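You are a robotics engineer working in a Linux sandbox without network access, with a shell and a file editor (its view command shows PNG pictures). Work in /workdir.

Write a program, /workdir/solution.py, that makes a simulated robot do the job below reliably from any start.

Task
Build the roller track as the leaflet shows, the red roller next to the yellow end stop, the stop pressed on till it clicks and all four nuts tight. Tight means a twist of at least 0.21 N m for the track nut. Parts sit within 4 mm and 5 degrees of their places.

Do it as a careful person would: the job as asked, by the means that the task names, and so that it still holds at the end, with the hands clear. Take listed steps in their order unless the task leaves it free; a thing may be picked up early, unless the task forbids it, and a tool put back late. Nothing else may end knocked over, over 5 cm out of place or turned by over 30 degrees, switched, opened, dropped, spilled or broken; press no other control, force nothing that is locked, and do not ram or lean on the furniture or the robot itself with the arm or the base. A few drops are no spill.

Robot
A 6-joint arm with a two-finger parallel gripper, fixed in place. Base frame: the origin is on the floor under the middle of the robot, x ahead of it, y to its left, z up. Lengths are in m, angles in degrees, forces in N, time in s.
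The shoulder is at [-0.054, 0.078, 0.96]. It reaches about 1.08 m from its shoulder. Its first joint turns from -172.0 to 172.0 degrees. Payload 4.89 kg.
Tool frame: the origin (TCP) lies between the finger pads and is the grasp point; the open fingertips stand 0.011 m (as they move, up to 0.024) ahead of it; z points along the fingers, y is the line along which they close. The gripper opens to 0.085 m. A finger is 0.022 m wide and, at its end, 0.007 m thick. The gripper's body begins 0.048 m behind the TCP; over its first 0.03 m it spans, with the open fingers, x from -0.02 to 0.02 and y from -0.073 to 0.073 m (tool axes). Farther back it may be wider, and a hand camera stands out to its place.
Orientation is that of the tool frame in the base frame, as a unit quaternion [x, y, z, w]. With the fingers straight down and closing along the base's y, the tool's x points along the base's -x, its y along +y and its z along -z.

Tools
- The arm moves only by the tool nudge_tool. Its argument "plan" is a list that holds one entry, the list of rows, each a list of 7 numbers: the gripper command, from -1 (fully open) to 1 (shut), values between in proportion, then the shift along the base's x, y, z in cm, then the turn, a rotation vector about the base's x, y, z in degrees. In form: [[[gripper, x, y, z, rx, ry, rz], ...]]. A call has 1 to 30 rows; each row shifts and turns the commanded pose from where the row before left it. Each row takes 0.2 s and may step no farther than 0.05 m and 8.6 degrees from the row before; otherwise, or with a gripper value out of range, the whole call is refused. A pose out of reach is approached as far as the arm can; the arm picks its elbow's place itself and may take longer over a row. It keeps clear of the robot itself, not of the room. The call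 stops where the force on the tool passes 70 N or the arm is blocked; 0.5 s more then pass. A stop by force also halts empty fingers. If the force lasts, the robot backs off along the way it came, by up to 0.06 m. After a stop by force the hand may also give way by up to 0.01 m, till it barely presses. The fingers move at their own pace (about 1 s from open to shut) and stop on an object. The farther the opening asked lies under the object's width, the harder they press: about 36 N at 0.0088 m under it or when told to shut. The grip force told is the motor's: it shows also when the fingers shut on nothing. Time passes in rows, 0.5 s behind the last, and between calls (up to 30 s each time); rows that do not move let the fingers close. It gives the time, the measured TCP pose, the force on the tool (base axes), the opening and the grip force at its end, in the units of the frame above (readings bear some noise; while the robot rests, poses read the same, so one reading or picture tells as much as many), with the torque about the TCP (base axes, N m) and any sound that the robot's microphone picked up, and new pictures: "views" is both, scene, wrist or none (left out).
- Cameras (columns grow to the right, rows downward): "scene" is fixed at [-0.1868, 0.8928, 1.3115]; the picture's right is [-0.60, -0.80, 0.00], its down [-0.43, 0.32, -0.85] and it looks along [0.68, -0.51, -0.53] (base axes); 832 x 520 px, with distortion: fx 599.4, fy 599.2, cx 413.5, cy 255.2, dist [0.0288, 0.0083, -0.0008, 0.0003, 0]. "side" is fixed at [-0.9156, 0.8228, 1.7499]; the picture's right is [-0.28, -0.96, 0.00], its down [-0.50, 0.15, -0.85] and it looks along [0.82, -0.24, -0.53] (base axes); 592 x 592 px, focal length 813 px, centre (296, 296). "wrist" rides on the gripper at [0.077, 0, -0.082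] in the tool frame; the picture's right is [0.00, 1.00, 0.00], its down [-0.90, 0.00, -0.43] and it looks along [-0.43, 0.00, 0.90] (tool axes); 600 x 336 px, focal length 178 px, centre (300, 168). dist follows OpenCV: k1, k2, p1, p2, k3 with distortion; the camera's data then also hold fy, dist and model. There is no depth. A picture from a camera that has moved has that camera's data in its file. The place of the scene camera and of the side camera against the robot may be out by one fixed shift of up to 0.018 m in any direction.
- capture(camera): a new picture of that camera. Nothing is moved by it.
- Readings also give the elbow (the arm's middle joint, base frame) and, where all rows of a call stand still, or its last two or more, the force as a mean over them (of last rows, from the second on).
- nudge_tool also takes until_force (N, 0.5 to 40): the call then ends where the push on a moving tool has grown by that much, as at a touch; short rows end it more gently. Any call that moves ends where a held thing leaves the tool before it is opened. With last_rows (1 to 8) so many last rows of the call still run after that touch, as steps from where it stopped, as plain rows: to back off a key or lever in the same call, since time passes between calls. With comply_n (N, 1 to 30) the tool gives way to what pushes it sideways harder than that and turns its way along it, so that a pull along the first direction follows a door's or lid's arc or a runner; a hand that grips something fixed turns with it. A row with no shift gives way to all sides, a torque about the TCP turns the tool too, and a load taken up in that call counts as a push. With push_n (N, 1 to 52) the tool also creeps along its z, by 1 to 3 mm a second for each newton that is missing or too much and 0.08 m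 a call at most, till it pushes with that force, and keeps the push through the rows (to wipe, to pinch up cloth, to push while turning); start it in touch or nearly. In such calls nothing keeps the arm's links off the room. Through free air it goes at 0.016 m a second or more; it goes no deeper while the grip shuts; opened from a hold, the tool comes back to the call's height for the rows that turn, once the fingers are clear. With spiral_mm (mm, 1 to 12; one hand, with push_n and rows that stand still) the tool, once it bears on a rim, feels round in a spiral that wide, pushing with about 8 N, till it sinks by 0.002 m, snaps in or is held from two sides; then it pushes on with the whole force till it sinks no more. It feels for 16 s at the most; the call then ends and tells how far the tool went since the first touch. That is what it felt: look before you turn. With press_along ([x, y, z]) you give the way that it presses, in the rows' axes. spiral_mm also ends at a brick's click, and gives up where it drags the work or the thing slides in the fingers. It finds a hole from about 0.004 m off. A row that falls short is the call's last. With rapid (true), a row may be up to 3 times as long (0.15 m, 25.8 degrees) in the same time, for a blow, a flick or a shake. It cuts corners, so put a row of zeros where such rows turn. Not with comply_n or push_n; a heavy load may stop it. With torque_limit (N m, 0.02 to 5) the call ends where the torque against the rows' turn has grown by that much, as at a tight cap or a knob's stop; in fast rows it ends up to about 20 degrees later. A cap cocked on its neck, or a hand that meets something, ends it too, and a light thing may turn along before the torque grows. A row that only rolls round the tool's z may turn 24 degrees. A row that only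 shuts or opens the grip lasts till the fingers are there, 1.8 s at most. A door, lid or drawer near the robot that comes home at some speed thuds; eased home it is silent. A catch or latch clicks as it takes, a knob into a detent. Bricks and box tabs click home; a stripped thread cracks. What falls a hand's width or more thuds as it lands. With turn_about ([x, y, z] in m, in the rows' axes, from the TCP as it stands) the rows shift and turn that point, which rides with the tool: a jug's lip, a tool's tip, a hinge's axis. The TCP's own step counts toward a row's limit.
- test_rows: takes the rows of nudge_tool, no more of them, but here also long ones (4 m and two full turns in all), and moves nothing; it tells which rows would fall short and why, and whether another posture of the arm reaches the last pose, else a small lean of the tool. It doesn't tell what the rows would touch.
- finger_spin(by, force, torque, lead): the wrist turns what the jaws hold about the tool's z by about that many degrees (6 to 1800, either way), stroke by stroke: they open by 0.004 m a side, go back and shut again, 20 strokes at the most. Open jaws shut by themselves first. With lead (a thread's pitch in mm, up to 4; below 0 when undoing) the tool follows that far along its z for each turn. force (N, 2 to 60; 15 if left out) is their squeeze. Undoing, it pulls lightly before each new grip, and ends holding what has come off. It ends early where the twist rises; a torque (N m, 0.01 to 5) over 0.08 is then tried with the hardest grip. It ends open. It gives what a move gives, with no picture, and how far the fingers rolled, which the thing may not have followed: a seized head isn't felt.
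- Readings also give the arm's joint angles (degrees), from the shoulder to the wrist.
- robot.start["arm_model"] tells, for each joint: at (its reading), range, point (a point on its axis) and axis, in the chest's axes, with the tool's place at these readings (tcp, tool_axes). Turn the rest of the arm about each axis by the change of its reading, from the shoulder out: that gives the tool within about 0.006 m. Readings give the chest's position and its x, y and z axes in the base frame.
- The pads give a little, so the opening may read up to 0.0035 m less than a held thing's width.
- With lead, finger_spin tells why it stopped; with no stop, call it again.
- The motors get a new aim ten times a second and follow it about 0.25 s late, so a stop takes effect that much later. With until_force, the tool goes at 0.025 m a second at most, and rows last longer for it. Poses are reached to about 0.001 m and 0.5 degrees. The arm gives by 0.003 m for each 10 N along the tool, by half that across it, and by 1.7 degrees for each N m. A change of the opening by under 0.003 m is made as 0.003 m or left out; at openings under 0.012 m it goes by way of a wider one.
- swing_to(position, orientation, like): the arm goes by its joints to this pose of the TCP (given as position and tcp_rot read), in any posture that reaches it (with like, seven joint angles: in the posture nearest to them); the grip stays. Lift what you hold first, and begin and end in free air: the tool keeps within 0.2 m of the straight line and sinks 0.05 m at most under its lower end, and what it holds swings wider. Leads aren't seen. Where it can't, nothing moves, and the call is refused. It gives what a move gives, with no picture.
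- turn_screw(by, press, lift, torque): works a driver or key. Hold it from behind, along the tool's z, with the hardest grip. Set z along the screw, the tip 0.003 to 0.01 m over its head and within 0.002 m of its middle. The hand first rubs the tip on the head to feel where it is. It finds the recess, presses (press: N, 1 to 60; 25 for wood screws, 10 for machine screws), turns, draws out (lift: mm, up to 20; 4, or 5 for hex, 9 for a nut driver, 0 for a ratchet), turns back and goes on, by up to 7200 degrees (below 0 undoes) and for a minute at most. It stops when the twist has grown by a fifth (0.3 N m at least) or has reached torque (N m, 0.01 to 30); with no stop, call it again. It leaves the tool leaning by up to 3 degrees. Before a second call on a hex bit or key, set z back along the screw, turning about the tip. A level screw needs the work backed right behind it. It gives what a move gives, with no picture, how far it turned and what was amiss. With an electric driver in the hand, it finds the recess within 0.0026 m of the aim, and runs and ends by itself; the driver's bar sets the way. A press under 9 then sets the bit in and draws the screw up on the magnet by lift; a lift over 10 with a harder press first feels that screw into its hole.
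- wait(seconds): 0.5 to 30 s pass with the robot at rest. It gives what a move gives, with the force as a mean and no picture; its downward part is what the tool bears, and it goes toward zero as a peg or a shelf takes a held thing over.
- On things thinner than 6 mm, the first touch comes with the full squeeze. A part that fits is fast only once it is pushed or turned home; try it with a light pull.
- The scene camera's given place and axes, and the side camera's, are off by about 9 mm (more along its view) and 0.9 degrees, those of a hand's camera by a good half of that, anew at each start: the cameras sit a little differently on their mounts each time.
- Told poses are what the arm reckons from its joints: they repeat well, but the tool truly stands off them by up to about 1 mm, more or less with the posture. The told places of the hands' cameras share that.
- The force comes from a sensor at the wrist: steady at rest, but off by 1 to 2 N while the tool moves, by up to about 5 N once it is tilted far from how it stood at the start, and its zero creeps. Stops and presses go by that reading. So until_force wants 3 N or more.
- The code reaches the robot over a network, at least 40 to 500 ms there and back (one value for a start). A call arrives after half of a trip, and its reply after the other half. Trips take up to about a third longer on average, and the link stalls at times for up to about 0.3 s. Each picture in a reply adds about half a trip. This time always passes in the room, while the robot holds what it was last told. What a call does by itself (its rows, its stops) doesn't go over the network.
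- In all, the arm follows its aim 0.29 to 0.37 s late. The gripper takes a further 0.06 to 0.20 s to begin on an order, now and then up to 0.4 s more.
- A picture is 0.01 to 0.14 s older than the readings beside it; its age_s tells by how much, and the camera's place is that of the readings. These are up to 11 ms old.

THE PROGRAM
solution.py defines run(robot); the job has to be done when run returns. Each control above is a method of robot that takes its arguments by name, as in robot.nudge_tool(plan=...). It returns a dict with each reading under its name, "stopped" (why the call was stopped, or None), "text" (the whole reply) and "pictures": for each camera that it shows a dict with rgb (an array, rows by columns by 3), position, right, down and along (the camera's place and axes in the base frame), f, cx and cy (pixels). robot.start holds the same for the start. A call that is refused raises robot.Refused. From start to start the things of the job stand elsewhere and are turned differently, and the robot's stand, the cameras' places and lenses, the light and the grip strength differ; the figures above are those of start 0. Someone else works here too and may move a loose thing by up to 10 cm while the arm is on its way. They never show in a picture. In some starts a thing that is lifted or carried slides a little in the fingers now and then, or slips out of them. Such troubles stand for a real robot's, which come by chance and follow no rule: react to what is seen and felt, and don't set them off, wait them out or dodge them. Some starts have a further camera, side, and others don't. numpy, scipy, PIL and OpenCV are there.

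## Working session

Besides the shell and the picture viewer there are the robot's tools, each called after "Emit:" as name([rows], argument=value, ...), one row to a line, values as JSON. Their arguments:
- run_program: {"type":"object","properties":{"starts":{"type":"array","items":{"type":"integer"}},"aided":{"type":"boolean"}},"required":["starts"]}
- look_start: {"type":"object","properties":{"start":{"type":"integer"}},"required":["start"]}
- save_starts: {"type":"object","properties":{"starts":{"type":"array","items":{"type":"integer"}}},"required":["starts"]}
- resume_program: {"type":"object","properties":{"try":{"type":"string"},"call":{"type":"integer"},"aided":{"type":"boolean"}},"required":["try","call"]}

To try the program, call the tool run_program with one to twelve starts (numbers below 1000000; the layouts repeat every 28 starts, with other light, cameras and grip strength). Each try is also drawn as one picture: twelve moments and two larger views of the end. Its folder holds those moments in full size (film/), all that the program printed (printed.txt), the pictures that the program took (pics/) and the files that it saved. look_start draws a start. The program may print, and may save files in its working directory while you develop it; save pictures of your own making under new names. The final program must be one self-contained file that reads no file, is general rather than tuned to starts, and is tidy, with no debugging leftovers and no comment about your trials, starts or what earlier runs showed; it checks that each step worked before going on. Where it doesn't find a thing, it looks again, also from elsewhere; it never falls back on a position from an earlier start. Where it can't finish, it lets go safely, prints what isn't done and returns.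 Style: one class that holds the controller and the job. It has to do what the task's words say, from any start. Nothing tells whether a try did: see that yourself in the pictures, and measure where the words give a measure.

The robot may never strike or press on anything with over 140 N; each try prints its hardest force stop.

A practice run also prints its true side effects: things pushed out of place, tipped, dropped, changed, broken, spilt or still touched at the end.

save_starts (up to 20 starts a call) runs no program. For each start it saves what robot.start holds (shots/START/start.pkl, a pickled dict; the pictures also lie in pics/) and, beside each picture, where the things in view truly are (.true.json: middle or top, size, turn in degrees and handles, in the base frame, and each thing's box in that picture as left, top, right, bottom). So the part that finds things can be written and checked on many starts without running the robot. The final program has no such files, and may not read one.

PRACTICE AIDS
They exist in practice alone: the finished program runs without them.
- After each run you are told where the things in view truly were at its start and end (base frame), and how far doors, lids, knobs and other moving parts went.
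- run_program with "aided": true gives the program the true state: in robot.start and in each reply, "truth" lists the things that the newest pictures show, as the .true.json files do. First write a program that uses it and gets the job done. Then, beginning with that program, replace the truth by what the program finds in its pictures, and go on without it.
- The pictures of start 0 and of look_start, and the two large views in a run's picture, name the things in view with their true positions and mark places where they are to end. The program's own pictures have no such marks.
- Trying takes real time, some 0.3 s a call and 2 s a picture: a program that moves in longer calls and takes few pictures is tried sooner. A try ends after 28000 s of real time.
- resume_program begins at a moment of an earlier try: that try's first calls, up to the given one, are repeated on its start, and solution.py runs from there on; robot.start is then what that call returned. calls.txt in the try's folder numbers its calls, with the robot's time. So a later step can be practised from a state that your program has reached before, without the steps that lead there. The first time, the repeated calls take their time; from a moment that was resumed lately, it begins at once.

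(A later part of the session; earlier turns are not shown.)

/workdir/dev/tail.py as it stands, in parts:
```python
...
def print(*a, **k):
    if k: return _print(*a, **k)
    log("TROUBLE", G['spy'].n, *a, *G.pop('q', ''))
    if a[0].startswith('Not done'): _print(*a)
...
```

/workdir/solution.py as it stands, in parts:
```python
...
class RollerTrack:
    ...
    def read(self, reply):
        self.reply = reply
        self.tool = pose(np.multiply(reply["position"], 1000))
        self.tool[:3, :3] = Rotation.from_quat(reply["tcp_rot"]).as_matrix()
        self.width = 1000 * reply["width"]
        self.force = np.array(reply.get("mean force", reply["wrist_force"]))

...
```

Emit:
run_program(starts=[325,300,301,302,303,304,305,306,307,308])

```text
start 325: the program ran to its end; ended at 1243 s after 557 calls; force stops 0; side effects: none; picture: runs/044_start325/film.png
truly, at the start (base frame, m): track bed middle [0.931, -0.092, 0.769], turned -82.0 degrees; side rail middle [0.873, -0.314, 0.755], turned -3.0 degrees; keeper bar middle [0.906, -0.475, 0.755], turned -12.0 degrees; side rail middle [0.858, -0.362, 0.755], turned -1.0 degrees; keeper bar middle [0.894, -0.529, 0.755], turned -12.0 degrees; track roller middle [0.818, 0.25, 0.76], turned -61.0 degrees; track roller middle [0.839, 0.212, 0.76], turned -61.0 degrees; track roller middle [0.86, 0.175, 0.76], turned -61.0 degrees; track roller middle [0.755, 0.363, 0.76], turned -61.0 degrees; track roller middle [0.776, 0.325, 0.76], turned -61.0 degrees; brake roller middle [0.797, 0.288, 0.76], turned -61.0 degrees; track nut middle [0.726, 0.069, 0.748], turned -96.0 degrees; track nut middle [0.752, 0.013, 0.748], turned -80.0 degrees; track nut middle [0.739, -0.058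, 0.748], turned 13.0 degrees; track nut middle [0.707, -0.128, 0.748], turned -81.0 degrees; end stop middle [0.7, -0.237, 0.749], turned 150.0 degrees
truly, at the end (base frame, m): track bed middle [0.834, -0.079, 0.769], turned -82.0 degrees; side rail middle [0.746, -0.09, 0.763], turned -82.0 degrees; keeper bar middle [0.921, -0.067, 0.781], turned -82.0 degrees; side rail middle [0.921, -0.067, 0.763], turned -82.0 degrees; keeper bar middle [0.748, -0.091, 0.781], turned -82.0 degrees; track roller middle [0.831, -0.057, 0.772], turned -82.0 degrees; track roller middle [0.826, -0.014, 0.772], turned -82.0 degrees; track roller middle [0.821, 0.029, 0.772], turned -82.0 degrees; track roller middle [0.843, -0.141, 0.772], turned -82.0 degrees; track roller middle [0.837, -0.099, 0.772], turned -82.0 degrees; brake roller middle [0.849, -0.185, 0.772], turned -82.0 degrees; track nut middle [0.904, 0.068, 0.792], turned -28.0 degrees; track nut middle [0.765, -0.225, 0.792], turned 156.0 degrees; track nut middle [0.94, -0.202, 0.792], turned -44.0 degrees; track nut middle [0.729, 0.044, 0.792], turned 60.0 degrees; end stop middle [0.853, -0.219, 0.779], turned 98.0 degrees
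Fitting a rail: the nut is not where it was seen.

start 300: the program ran to its end; ended at 1261 s after 519 calls; force stops 0; side effects: none; picture: runs/044_start300/film.png
truly, at the start (base frame, m): track bed middle [0.923, -0.216, 0.769], turned 92.0 degrees; side rail middle [0.849, -0.41, 0.755], turned -3.0 degrees; keeper bar middle [0.871, -0.543, 0.755], turned -8.0 degrees; side rail middle [0.825, -0.468, 0.755], turned 2.0 degrees; keeper bar middle [0.863, -0.599, 0.755], turned -8.0 degrees; track roller middle [0.901, 0.137, 0.76], turned -124.0 degrees; track roller middle [0.877, 0.101, 0.76], turned -124.0 degrees; track roller middle [0.853, 0.065, 0.76], turned -124.0 degrees; track roller middle [0.972, 0.245, 0.76], turned -124.0 degrees; track roller middle [0.948, 0.209, 0.76], turned -124.0 degrees; brake roller middle [0.925, 0.173, 0.76], turned -124.0 degrees; track nut middle [0.754, -0.061, 0.748], turned -68.0 degrees; track nut middle [0.695, 0.03, 0.748], turned -171.0 degrees; track nut middle [0.717, -0.11, 0.748], turned -176.0 degrees; track nut middle [0.717, -0.213, 0.748], turned -15.0 degrees; end stop middle [0.773, -0.29, 0.771], turned 2.0 degrees
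truly, at the end (base frame, m): track bed middle [0.798, -0.219, 0.769], turned 92.0 degrees; side rail middle [0.709, -0.223, 0.763], turned -88.0 degrees; keeper bar middle [0.886, -0.216, 0.781], turned -88.0 degrees; side rail middle [0.886, -0.216, 0.763], turned -88.0 degrees; keeper bar middle [0.71, -0.223, 0.781], turned -88.0 degrees; track roller middle [0.799, -0.241, 0.772], turned -88.0 degrees; track roller middle [0.801, -0.284, 0.772], turned -88.0 degrees; track roller middle [0.803, -0.327, 0.772], turned -87.0 degrees; track roller middle [0.794, -0.155, 0.772], turned -88.0 degrees; track roller middle [0.796, -0.199, 0.772], turned -88.0 degrees; brake roller middle [0.794, -0.112, 0.772], turned -88.0 degrees; track nut middle [0.705, -0.087, 0.792], turned 44.0 degrees; track nut middle [0.881, -0.08, 0.792], turned -122.0 degrees; track nut middle [0.715, -0.359, 0.792], turned 68.0 degrees; track nut middle [0.891, -0.352, 0.792], turned -56.0 degrees; end stop middle [0.793, -0.078, 0.779], turned 93.0 degrees

start 301: the program ran to its end; ended at 1152 s after 530 calls; force stops 0; side effects: none; picture: runs/044_start301/film.png
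truly, at the start (base frame, m): track bed middle [0.899, -0.136, 0.769], turned -86.0 degrees; side rail middle [0.85, -0.363, 0.755], turned 1.0 degrees; keeper bar middle [0.864, -0.488, 0.755], turned -11.0 degrees; side rail middle [0.87, -0.411, 0.755], turned -3.0 degrees; keeper bar middle [0.854, -0.543, 0.755], turned -11.0 degrees; track roller middle [0.954, 0.182, 0.76], turned -83.0 degrees; track roller middle [0.96, 0.14, 0.76], turned -83.0 degrees; track roller middle [0.965, 0.097, 0.76], turned -83.0 degrees; track roller middle [0.938, 0.31, 0.76], turned -83.0 degrees; track roller middle [0.943, 0.268, 0.76], turned -83.0 degrees; brake roller middle [0.949, 0.225, 0.76], turned -83.0 degrees; track nut middle [0.784, 0.098, 0.748], turned 15.0 degrees; track nut middle [0.713, 0.08, 0.748], turned -100.0 degrees; track nut middle [0.717, -0.034, 0.748], turned -62.0 degrees; track nut middle [0.687, -0.173, 0.748], turned -165.0 degrees; end stop middle [0.685, -0.282, 0.749], turned 107.0 degrees
truly, at the end (base frame, m): track bed middle [0.824, -0.14, 0.769], turned -86.0 degrees; side rail middle [0.736, -0.145, 0.763], turned -86.0 degrees; keeper bar middle [0.912, -0.134, 0.781], turned -87.0 degrees; side rail middle [0.912, -0.134, 0.763], turned -86.0 degrees; keeper bar middle [0.737, -0.146, 0.781], turned -86.0 degrees; track roller middle [0.823, -0.119, 0.772], turned -86.0 degrees; track roller middle [0.82, -0.075, 0.772], turned -86.0 degrees; track roller middle [0.817, -0.032, 0.772], turned -86.0 degrees; track roller middle [0.827, -0.203, 0.772], turned -86.0 degrees; track roller middle [0.826, -0.16, 0.772], turned -86.0 degrees; brake roller middle [0.83, -0.247, 0.772], turned -86.0 degrees; track nut middle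 [0.745, -0.281, 0.792], turned -110.0 degrees; track nut middle [0.904, 0.001, 0.792], turned -56.0 degrees; track nut middle [0.921, -0.27, 0.792], turned -101.0 degrees; track nut middle [0.728, -0.01, 0.792], turned -20.0 degrees; end stop middle [0.833, -0.281, 0.779], turned 94.0 degrees
Fitting a nut: it slipped out of the fingers.

start 302: the program ran to its end; ended at 1186 s after 486 calls; force stops 0; side effects: none; picture: runs/044_start302/film.png
truly, at the start (base frame, m): track bed middle [0.635, 0.569, 0.769], turned -46.0 degrees; side rail middle [0.706, 0.369, 0.755], turned 43.0 degrees; keeper bar middle [0.875, 0.365, 0.755], turned 48.0 degrees; side rail middle [0.785, 0.353, 0.755], turned 45.0 degrees; keeper bar middle [0.916, 0.328, 0.755], turned 48.0 degrees; track roller middle [0.338, 0.77, 0.76], turned -45.0 degrees; track roller middle [0.369, 0.74, 0.76], turned -45.0 degrees; track roller middle [0.399, 0.709, 0.76], turned -45.0 degrees; track roller middle [0.248, 0.862, 0.76], turned -45.0 degrees; track roller middle [0.278, 0.831, 0.76], turned -45.0 degrees; brake roller middle [0.308, 0.801, 0.76], turned -45.0 degrees; track nut middle [0.329, 0.567, 0.748], turned 170.0 degrees; track nut middle [0.388, 0.521, 0.748], turned -177.0 degrees; track nut middle [0.513, 0.481, 0.748], turned -37.0 degrees; track nut middle [0.453, 0.438, 0.748], turned -91.0 degrees; end stop middle [0.583, 0.376, 0.749], turned -136.0 degrees
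truly, at the end (base frame, m): track bed middle [0.631, 0.565, 0.769], turned -46.0 degrees; side rail middle [0.568, 0.503, 0.763], turned -46.0 degrees; keeper bar middle [0.694, 0.626, 0.781], turned -46.0 degrees; side rail middle [0.694, 0.626, 0.763], turned -46.0 degrees; keeper bar middle [0.568, 0.504, 0.781], turned -46.0 degrees; track roller middle [0.617, 0.58, 0.772], turned -46.0 degrees; track roller middle [0.586, 0.612, 0.772], turned -46.0 degrees; track roller middle [0.556, 0.643, 0.772], turned -46.0 degrees; track roller middle [0.676, 0.518, 0.772], turned -46.0 degrees; track roller middle [0.645, 0.549, 0.772], turned -46.0 degrees; brake roller middle [0.706, 0.488, 0.772], turned -46.0 degrees; track nut middle [0.789, 0.528, 0.792], turned 92.0 degrees; track nut middle [0.601, 0.724, 0.792], turned -136.0 degrees; track nut middle [0.474, 0.602, 0.792], turned 68.0 degrees; track nut middle [0.662, 0.406, 0.792], turned 128.0 degrees; end stop middle [0.729, 0.463, 0.779], turned -46.0 degrees

start 303: the program ran to its end; ended at 1129 s after 504 calls; force stops 0; side effects: none; picture: runs/044_start303/film.png
truly, at the start (base frame, m): track bed middle [0.653, 0.569, 0.769], turned -44.0 degrees; side rail middle [0.749, 0.4, 0.755], turned 44.0 degrees; keeper bar middle [0.847, 0.27, 0.755], turned 52.0 degrees; side rail middle [0.857, 0.42, 0.755], turned 48.0 degrees; keeper bar middle [0.891, 0.235, 0.755], turned 52.0 degrees; track roller middle [0.399, 0.828, 0.76], turned -60.0 degrees; track roller middle [0.42, 0.791, 0.76], turned -60.0 degrees; track roller middle [0.442, 0.754, 0.76], turned -60.0 degrees; track roller middle [0.334, 0.94, 0.76], turned -60.0 degrees; track roller middle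 [0.356, 0.903, 0.76], turned -60.0 degrees; brake roller middle [0.377, 0.866, 0.76], turned -60.0 degrees; track nut middle [0.352, 0.612, 0.748], turned 153.0 degrees; track nut middle [0.424, 0.534, 0.748], turned -92.0 degrees; track nut middle [0.475, 0.499, 0.748], turned 150.0 degrees; track nut middle [0.484, 0.438, 0.748], turned -129.0 degrees; end stop middle [0.609, 0.374, 0.749], turned 42.0 degrees
truly, at the end (base frame, m): track bed middle [0.635, 0.55, 0.769], turned -44.0 degrees; side rail middle [0.574, 0.486, 0.763], turned -44.0 degrees; keeper bar middle [0.696, 0.613, 0.781], turned -43.0 degrees; side rail middle [0.695, 0.614, 0.763], turned -43.0 degrees; keeper bar middle [0.575, 0.486, 0.781], turned -44.0 degrees; track roller middle [0.62, 0.565, 0.772], turned -44.0 degrees; track roller middle [0.588, 0.595, 0.772], turned -44.0 degrees; track roller middle [0.557, 0.624, 0.772], turned -44.0 degrees; track roller middle [0.681, 0.506, 0.772], turned -44.0 degrees; track roller middle [0.649, 0.535, 0.772], turned -43.0 degrees; brake roller middle [0.712, 0.476, 0.772], turned -44.0 degrees; track nut middle [0.795, 0.52, 0.792], turned 60.0 degrees; track nut middle [0.597, 0.707, 0.792], turned -53.0 degrees; track nut middle [0.476, 0.579, 0.792], turned -105.0 degrees; track nut middle [0.673, 0.392, 0.792], turned 107.0 degrees; end stop middle [0.738, 0.453, 0.779], turned -43.0 degrees

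start 304: the program ran to its end; ended at 1417 s after 522 calls; force stops 0; side effects: none; picture: runs/044_start304/film.png
truly, at the start (base frame, m): track bed middle [0.612, 0.532, 0.769], turned -45.0 degrees; side rail middle [0.74, 0.391, 0.755], turned 44.0 degrees; keeper bar middle [0.867, 0.282, 0.755], turned 36.0 degrees; side rail middle [0.739, 0.301, 0.755], turned 43.0 degrees; keeper bar middle [0.9, 0.236, 0.755], turned 36.0 degrees; track roller middle [0.315, 0.733, 0.76], turned -30.0 degrees; track roller middle [0.353, 0.711, 0.76], turned -30.0 degrees; track roller middle [0.39, 0.689, 0.76], turned -30.0 degrees; track roller middle [0.204, 0.798, 0.76], turned -30.0 degrees; track roller middle [0.241, 0.776, 0.76], turned -30.0 degrees; brake roller middle [0.278, 0.754, 0.76], turned -30.0 degrees; track nut middle [0.462, 0.476, 0.748], turned -38.0 degrees; track nut middle [0.418, 0.521, 0.748], turned -33.0 degrees; track nut middle [0.514, 0.433, 0.748], turned 37.0 degrees; track nut middle [0.428, 0.425, 0.748], turned 54.0 degrees; end stop middle [0.556, 0.287, 0.749], turned 89.0 degrees
truly, at the end (base frame, m): track bed middle [0.612, 0.532, 0.769], turned -45.0 degrees; side rail middle [0.55, 0.47, 0.763], turned -45.0 degrees; keeper bar middle [0.673, 0.594, 0.781], turned -45.0 degrees; side rail middle [0.674, 0.594, 0.763], turned -45.0 degrees; keeper bar middle [0.55, 0.47, 0.781], turned -45.0 degrees; track roller middle [0.598, 0.547, 0.772], turned -45.0 degrees; track roller middle [0.566, 0.578, 0.772], turned -45.0 degrees; track roller middle [0.536, 0.608, 0.772], turned -45.0 degrees; track roller middle [0.657, 0.487, 0.772], turned -45.0 degrees; track roller middle [0.626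, 0.517, 0.772], turned -45.0 degrees; brake roller middle [0.688, 0.456, 0.772], turned -45.0 degrees; track nut middle [0.646, 0.373, 0.792], turned -174.0 degrees; track nut middle [0.453, 0.565, 0.792], turned 60.0 degrees; track nut middle [0.577, 0.69, 0.792], turned 83.0 degrees; track nut middle [0.77, 0.498, 0.792], turned -26.0 degrees; end stop middle [0.712, 0.432, 0.779], turned 135.0 degrees
Fitting a rail: it slipped out of the fingers.
Fitting a rail: it slipped out of the fingers.
Fitting a rail: it slipped out of the fingers.

start 305: the program ran to its end; ended at 1259 s after 549 calls; force stops 0; side effects: none; picture: runs/044_start305/film.png
truly, at the start (base frame, m): track bed middle [0.929, -0.077, 0.769], turned -93.0 degrees; side rail middle [0.891, -0.308, 0.755], turned 4.0 degrees; keeper bar middle [0.902, -0.46, 0.755], turned -4.0 degrees; side rail middle [0.922, -0.367, 0.755], turned -4.0 degrees; keeper bar middle [0.898, -0.516, 0.755], turned -4.0 degrees; track roller middle [0.859, 0.235, 0.76], turned -100.0 degrees; track roller middle [0.852, 0.193, 0.76], turned -100.0 degrees; track roller middle [0.845, 0.151, 0.76], turned -100.0 degrees; track roller middle [0.881, 0.363, 0.76], turned -100.0 degrees; track roller middle [0.873, 0.32, 0.76], turned -100.0 degrees; brake roller middle [0.866, 0.278, 0.76], turned -100.0 degrees; track nut middle [0.773, 0.033, 0.748], turned -103.0 degrees; track nut middle [0.706, 0.063, 0.748], turned -117.0 degrees; track nut middle [0.736, -0.08, 0.748], turned 104.0 degrees; track nut middle [0.708, -0.021, 0.748], turned -112.0 degrees; end stop middle [0.702, -0.194, 0.749], turned -61.0 degrees
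truly, at the end (base frame, m): track bed middle [0.854, -0.073, 0.769], turned -93.0 degrees; side rail middle [0.766, -0.069, 0.763], turned -93.0 degrees; keeper bar middle [0.942, -0.076, 0.781], turned -93.0 degrees; side rail middle [0.942, -0.076, 0.763], turned -92.0 degrees; keeper bar middle [0.766, -0.069, 0.781], turned -93.0 degrees; track roller middle [0.856, -0.051, 0.772], turned -92.0 degrees; track roller middle [0.857, -0.007, 0.772], turned -92.0 degrees; track roller middle [0.859, 0.036, 0.772], turned -92.0 degrees; track roller middle [0.852, -0.136, 0.772], turned -92.0 degrees; track roller middle [0.853, -0.094, 0.772], turned -92.0 degrees; brake roller middle [0.85, -0.179, 0.772], turned -93.0 degrees; track nut middle [0.936, -0.212, 0.792], turned -155.0 degrees; track nut middle [0.948, 0.059, 0.792], turned -91.0 degrees; track nut middle [0.76, -0.205, 0.792], turned -12.0 degrees; track nut middle [0.772, 0.067, 0.792], turned 5.0 degrees; end stop middle [0.848, -0.214, 0.779], turned -92.0 degrees

start 306: the program ran to its end; ended at 1187 s after 481 calls; force stops 0; side effects: none; picture: runs/044_start306/film.png
truly, at the start (base frame, m): track bed middle [0.575, -0.476, 0.769], turned -134.0 degrees; side rail middle [0.387, -0.603, 0.755], turned -45.0 degrees; keeper bar middle [0.287, -0.706, 0.755], turned -42.0 degrees; side rail middle [0.462, -0.769, 0.755], turned -48.0 degrees; keeper bar middle [0.249, -0.748, 0.755], turned -42.0 degrees; track roller middle [0.809, -0.266, 0.76], turned -146.0 degrees; track roller middle [0.773, -0.29, 0.76], turned -146.0 degrees; track roller middle [0.738, -0.313, 0.76], turned -146.0 degrees; track roller middle [0.916, -0.194, 0.76], turned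 -146.0 degrees; track roller middle [0.881, -0.218, 0.76], turned -146.0 degrees; brake roller middle [0.845, -0.242, 0.76], turned -146.0 degrees; track nut middle [0.605, -0.233, 0.748], turned 174.0 degrees; track nut middle [0.51, -0.29, 0.748], turned -127.0 degrees; track nut middle [0.376, -0.364, 0.748], turned 66.0 degrees; track nut middle [0.326, -0.42, 0.748], turned -1.0 degrees; end stop middle [0.383, -0.473, 0.749], turned -39.0 degrees
truly, at the end (base frame, m): track bed middle [0.575, -0.476, 0.769], turned -134.0 degrees; side rail middle [0.512, -0.415, 0.763], turned -134.0 degrees; keeper bar middle [0.638, -0.536, 0.781], turned -134.0 degrees; side rail middle [0.638, -0.536, 0.763], turned -134.0 degrees; keeper bar middle [0.512, -0.415, 0.781], turned -134.0 degrees; track roller middle [0.59, -0.461, 0.772], turned -134.0 degrees; track roller middle [0.62, -0.429, 0.772], turned -134.0 degrees; track roller middle [0.65, -0.398, 0.772], turned -134.0 degrees; track roller middle [0.531, -0.522, 0.772], turned -134.0 degrees; track roller middle [0.56, -0.49, 0.772], turned -134.0 degrees; brake roller middle [0.5, -0.553, 0.772], turned -134.0 degrees; track nut middle [0.606, -0.317, 0.792], turned -92.0 degrees; track nut middle [0.732, -0.439, 0.792], turned -75.0 degrees; track nut middle [0.417, -0.513, 0.792], turned -68.0 degrees; track nut middle [0.544, -0.635, 0.792], turned -42.0 degrees; end stop middle [0.477, -0.577, 0.779], turned 46.0 degrees
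Fitting a stop: the gripper can't get at the stop.

start 307: the program ran to its end; ended at 1628 s after 668 calls; force stops 0; side effects: none; picture: runs/044_start307/film.png
truly, at the start (base frame, m): track bed middle [0.922, -0.085, 0.769], turned -87.0 degrees; side rail middle [0.891, -0.29, 0.755], turned 3.0 degrees; keeper bar middle [0.947, -0.386, 0.755], turned 7.0 degrees; side rail middle [0.846, -0.595, 0.755], turned 8.0 degrees; keeper bar middle [0.953, -0.441, 0.755], turned 7.0 degrees; track roller middle [0.81, 0.229, 0.76], turned -65.0 degrees; track roller middle [0.828, 0.19, 0.76], turned -65.0 degrees; track roller middle [0.847, 0.151, 0.76], turned -65.0 degrees; track roller middle [0.755, 0.346, 0.76], turned -65.0 degrees; track roller middle [0.773, 0.307, 0.76], turned -65.0 degrees; brake roller middle [0.791, 0.268, 0.76], turned -65.0 degrees; track nut middle [0.681, 0.058, 0.748], turned 21.0 degrees; track nut middle [0.738, 0.012, 0.748], turned -34.0 degrees; track nut middle [0.753, -0.062, 0.748], turned -32.0 degrees; track nut middle [0.682, -0.085, 0.748], turned 100.0 degrees; end stop middle [0.724, -0.186, 0.749], turned -89.0 degrees
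truly, at the end (base frame, m): track bed middle [0.841, -0.089, 0.769], turned -87.0 degrees; side rail middle [0.752, -0.093, 0.763], turned -87.0 degrees; keeper bar middle [0.928, -0.085, 0.781], turned -87.0 degrees; side rail middle [0.928, -0.084, 0.763], turned -87.0 degrees; keeper bar middle [0.753, -0.093, 0.781], turned -87.0 degrees; track roller middle [0.84, -0.068, 0.772], turned -87.0 degrees; track roller middle [0.836, -0.024, 0.772], turned -87.0 degrees; track roller middle [0.835, 0.019, 0.772], turned -87.0 degrees; track roller middle [0.844, -0.153, 0.772], turned -87.0 degrees; track roller middle [0.841, -0.109, 0.772], turned -87.0 degrees; brake roller middle [0.847, -0.195, 0.772], turned -87.0 degrees; track nut middle [0.745, 0.042, 0.792], turned 122.0 degrees; track nut middle [0.76, -0.23, 0.792], turned -162.0 degrees; track nut middle [0.936, -0.22, 0.792], turned 39.0 degrees; track nut middle [0.921, 0.051, 0.792], turned 155.0 degrees; end stop middle [0.848, -0.23, 0.779], turned 94.0 degrees
Fitting a bar: it slipped out of the fingers.
Fitting a stop: it slipped out of the fingers.
Fitting a stop: something is in the way to the stop.
Fitting a stop: something is in the way to the stop.
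Fitting a stop: the gripper can't get at the stop.

start 308: the program ran to its end; ended at 1033 s after 474 calls; force stops 0; side effects: none; picture: runs/044_start308/film.png
truly, at the start (base frame, m): track bed middle [0.651, 0.454, 0.769], turned -44.0 degrees; side rail middle [0.785, 0.285, 0.755], turned 49.0 degrees; keeper bar middle [0.857, 0.122, 0.755], turned 49.0 degrees; side rail middle [0.753, 0.184, 0.755], turned 45.0 degrees; keeper bar middle [0.899, 0.085, 0.755], turned 49.0 degrees; track roller middle [0.351, 0.632, 0.76], turned -53.0 degrees; track roller middle [0.377, 0.598, 0.76], turned -53.0 degrees; track roller middle [0.404, 0.564, 0.76], turned -53.0 degrees; track roller middle [0.273, 0.734, 0.76], turned -53.0 degrees; track roller middle [0.299, 0.7, 0.76], turned -53.0 degrees; brake roller middle [0.325, 0.666, 0.76], turned -53.0 degrees; track nut middle [0.442, 0.422, 0.748], turned -175.0 degrees; track nut middle [0.413, 0.367, 0.748], turned 21.0 degrees; track nut middle [0.507, 0.302, 0.748], turned -45.0 degrees; track nut middle [0.496, 0.401, 0.748], turned -24.0 degrees; end stop middle [0.594, 0.234, 0.749], turned 152.0 degrees
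truly, at the end (base frame, m): track bed middle [0.651, 0.454, 0.769], turned -44.0 degrees; side rail middle [0.59, 0.391, 0.763], turned -44.0 degrees; keeper bar middle [0.711, 0.518, 0.781], turned -44.0 degrees; side rail middle [0.711, 0.518, 0.763], turned -44.0 degrees; keeper bar middle [0.59, 0.391, 0.781], turned -44.0 degrees; track roller middle [0.636, 0.47, 0.772], turned -44.0 degrees; track roller middle [0.603, 0.499, 0.772], turned -44.0 degrees; track roller middle [0.573, 0.529, 0.772], turned -44.0 degrees; track roller middle [0.697, 0.41, 0.772], turned -44.0 degrees; track roller middle [0.666, 0.44, 0.772], turned -44.0 degrees; brake roller middle [0.728, 0.38, 0.772], turned -44.0 degrees; track nut middle [0.613, 0.612, 0.792], turned -130.0 degrees; track nut middle [0.81, 0.424, 0.792], turned -64.0 degrees; track nut middle [0.688, 0.296, 0.792], turned -166.0 degrees; track nut middle [0.492, 0.484, 0.792], turned 98.0 degrees; end stop middle [0.753, 0.357, 0.779], turned -44.0 degrees
```

View /workdir/runs/044_start307/film.png

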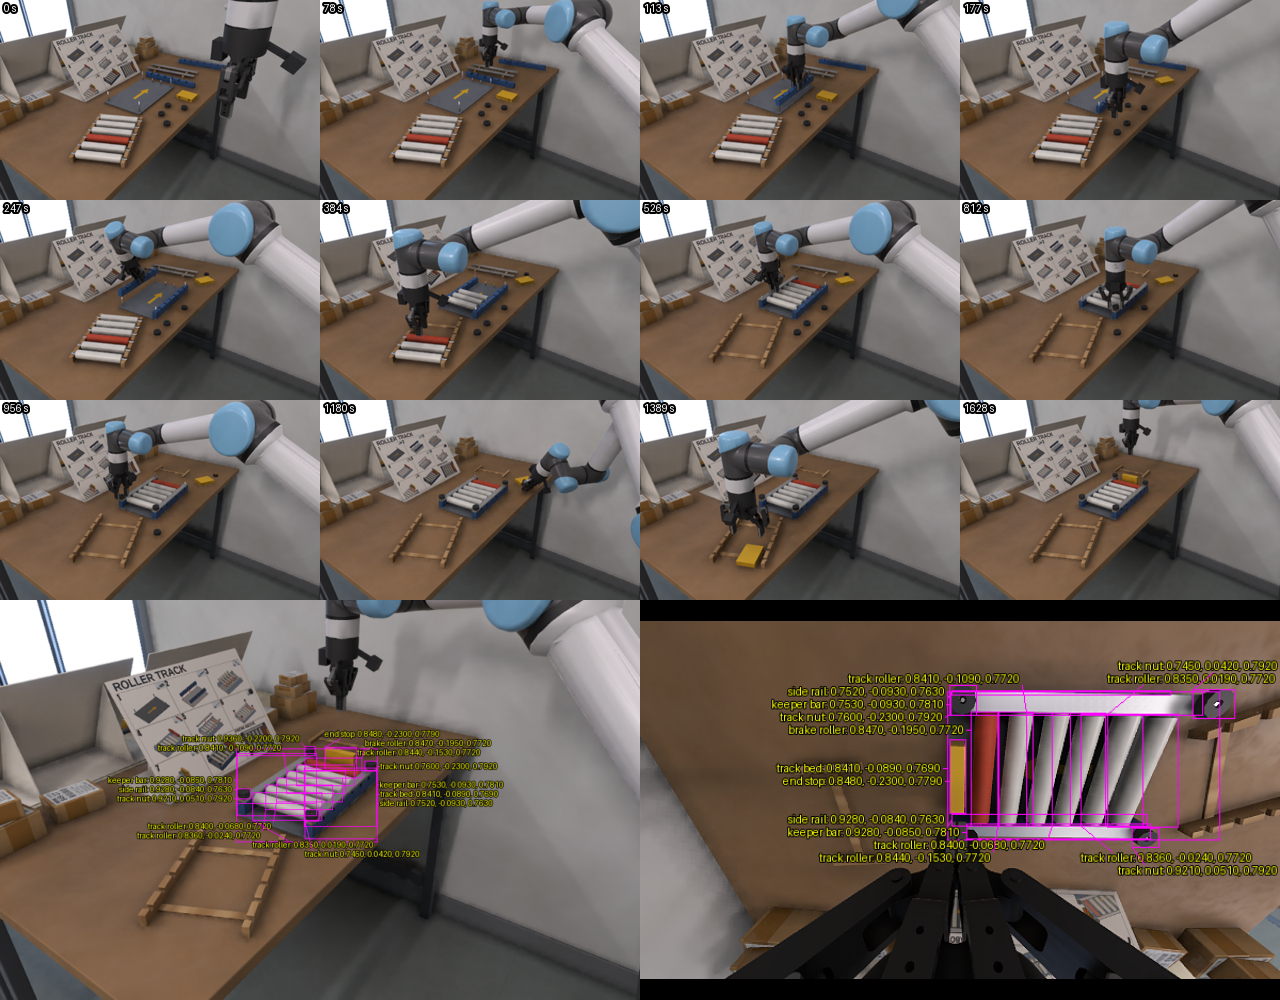

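```bash
cd /workdir && md5sum solution.py cand8.py; grep -nE "open\(|pickle|truth|imwrite|\.save|sleep|print\(|^class |^import|^from" solution.py; python - <<'E'
import ast,re
s=open('solution.py').read(); t=ast.parse(s)
names=[n.name for n in ast.walk(t) if isinstance(n,ast.FunctionDef)]
print('unused:',[n for n in names if len(re.findall(r'\b'+n+r'\b',s))<2])
E
grep -niE "trial|start [0-9]|earlier run|debug|todo" solution.py
```

```text
998769e9c940bf02dfd3589c89799d8c  solution.py
998769e9c940bf02dfd3589c89799d8c  cand8.py
7:from contextlib import suppress
8:from itertools import product
9:from types import SimpleNamespace
11:import cv2
12:import numpy as np
13:from numpy.linalg import inv, norm
14:from scipy.optimize import least_squares
15:from scipy.spatial import KDTree
16:from scipy.spatial.transform import Rotation
817:class RollerTrack:
1787:                print(f"Fitting a {kind}: {trouble}.")
1812:            print(f"Not done, as {trouble}. Still to be fitted:",
unused: ['run', '__init__']
```

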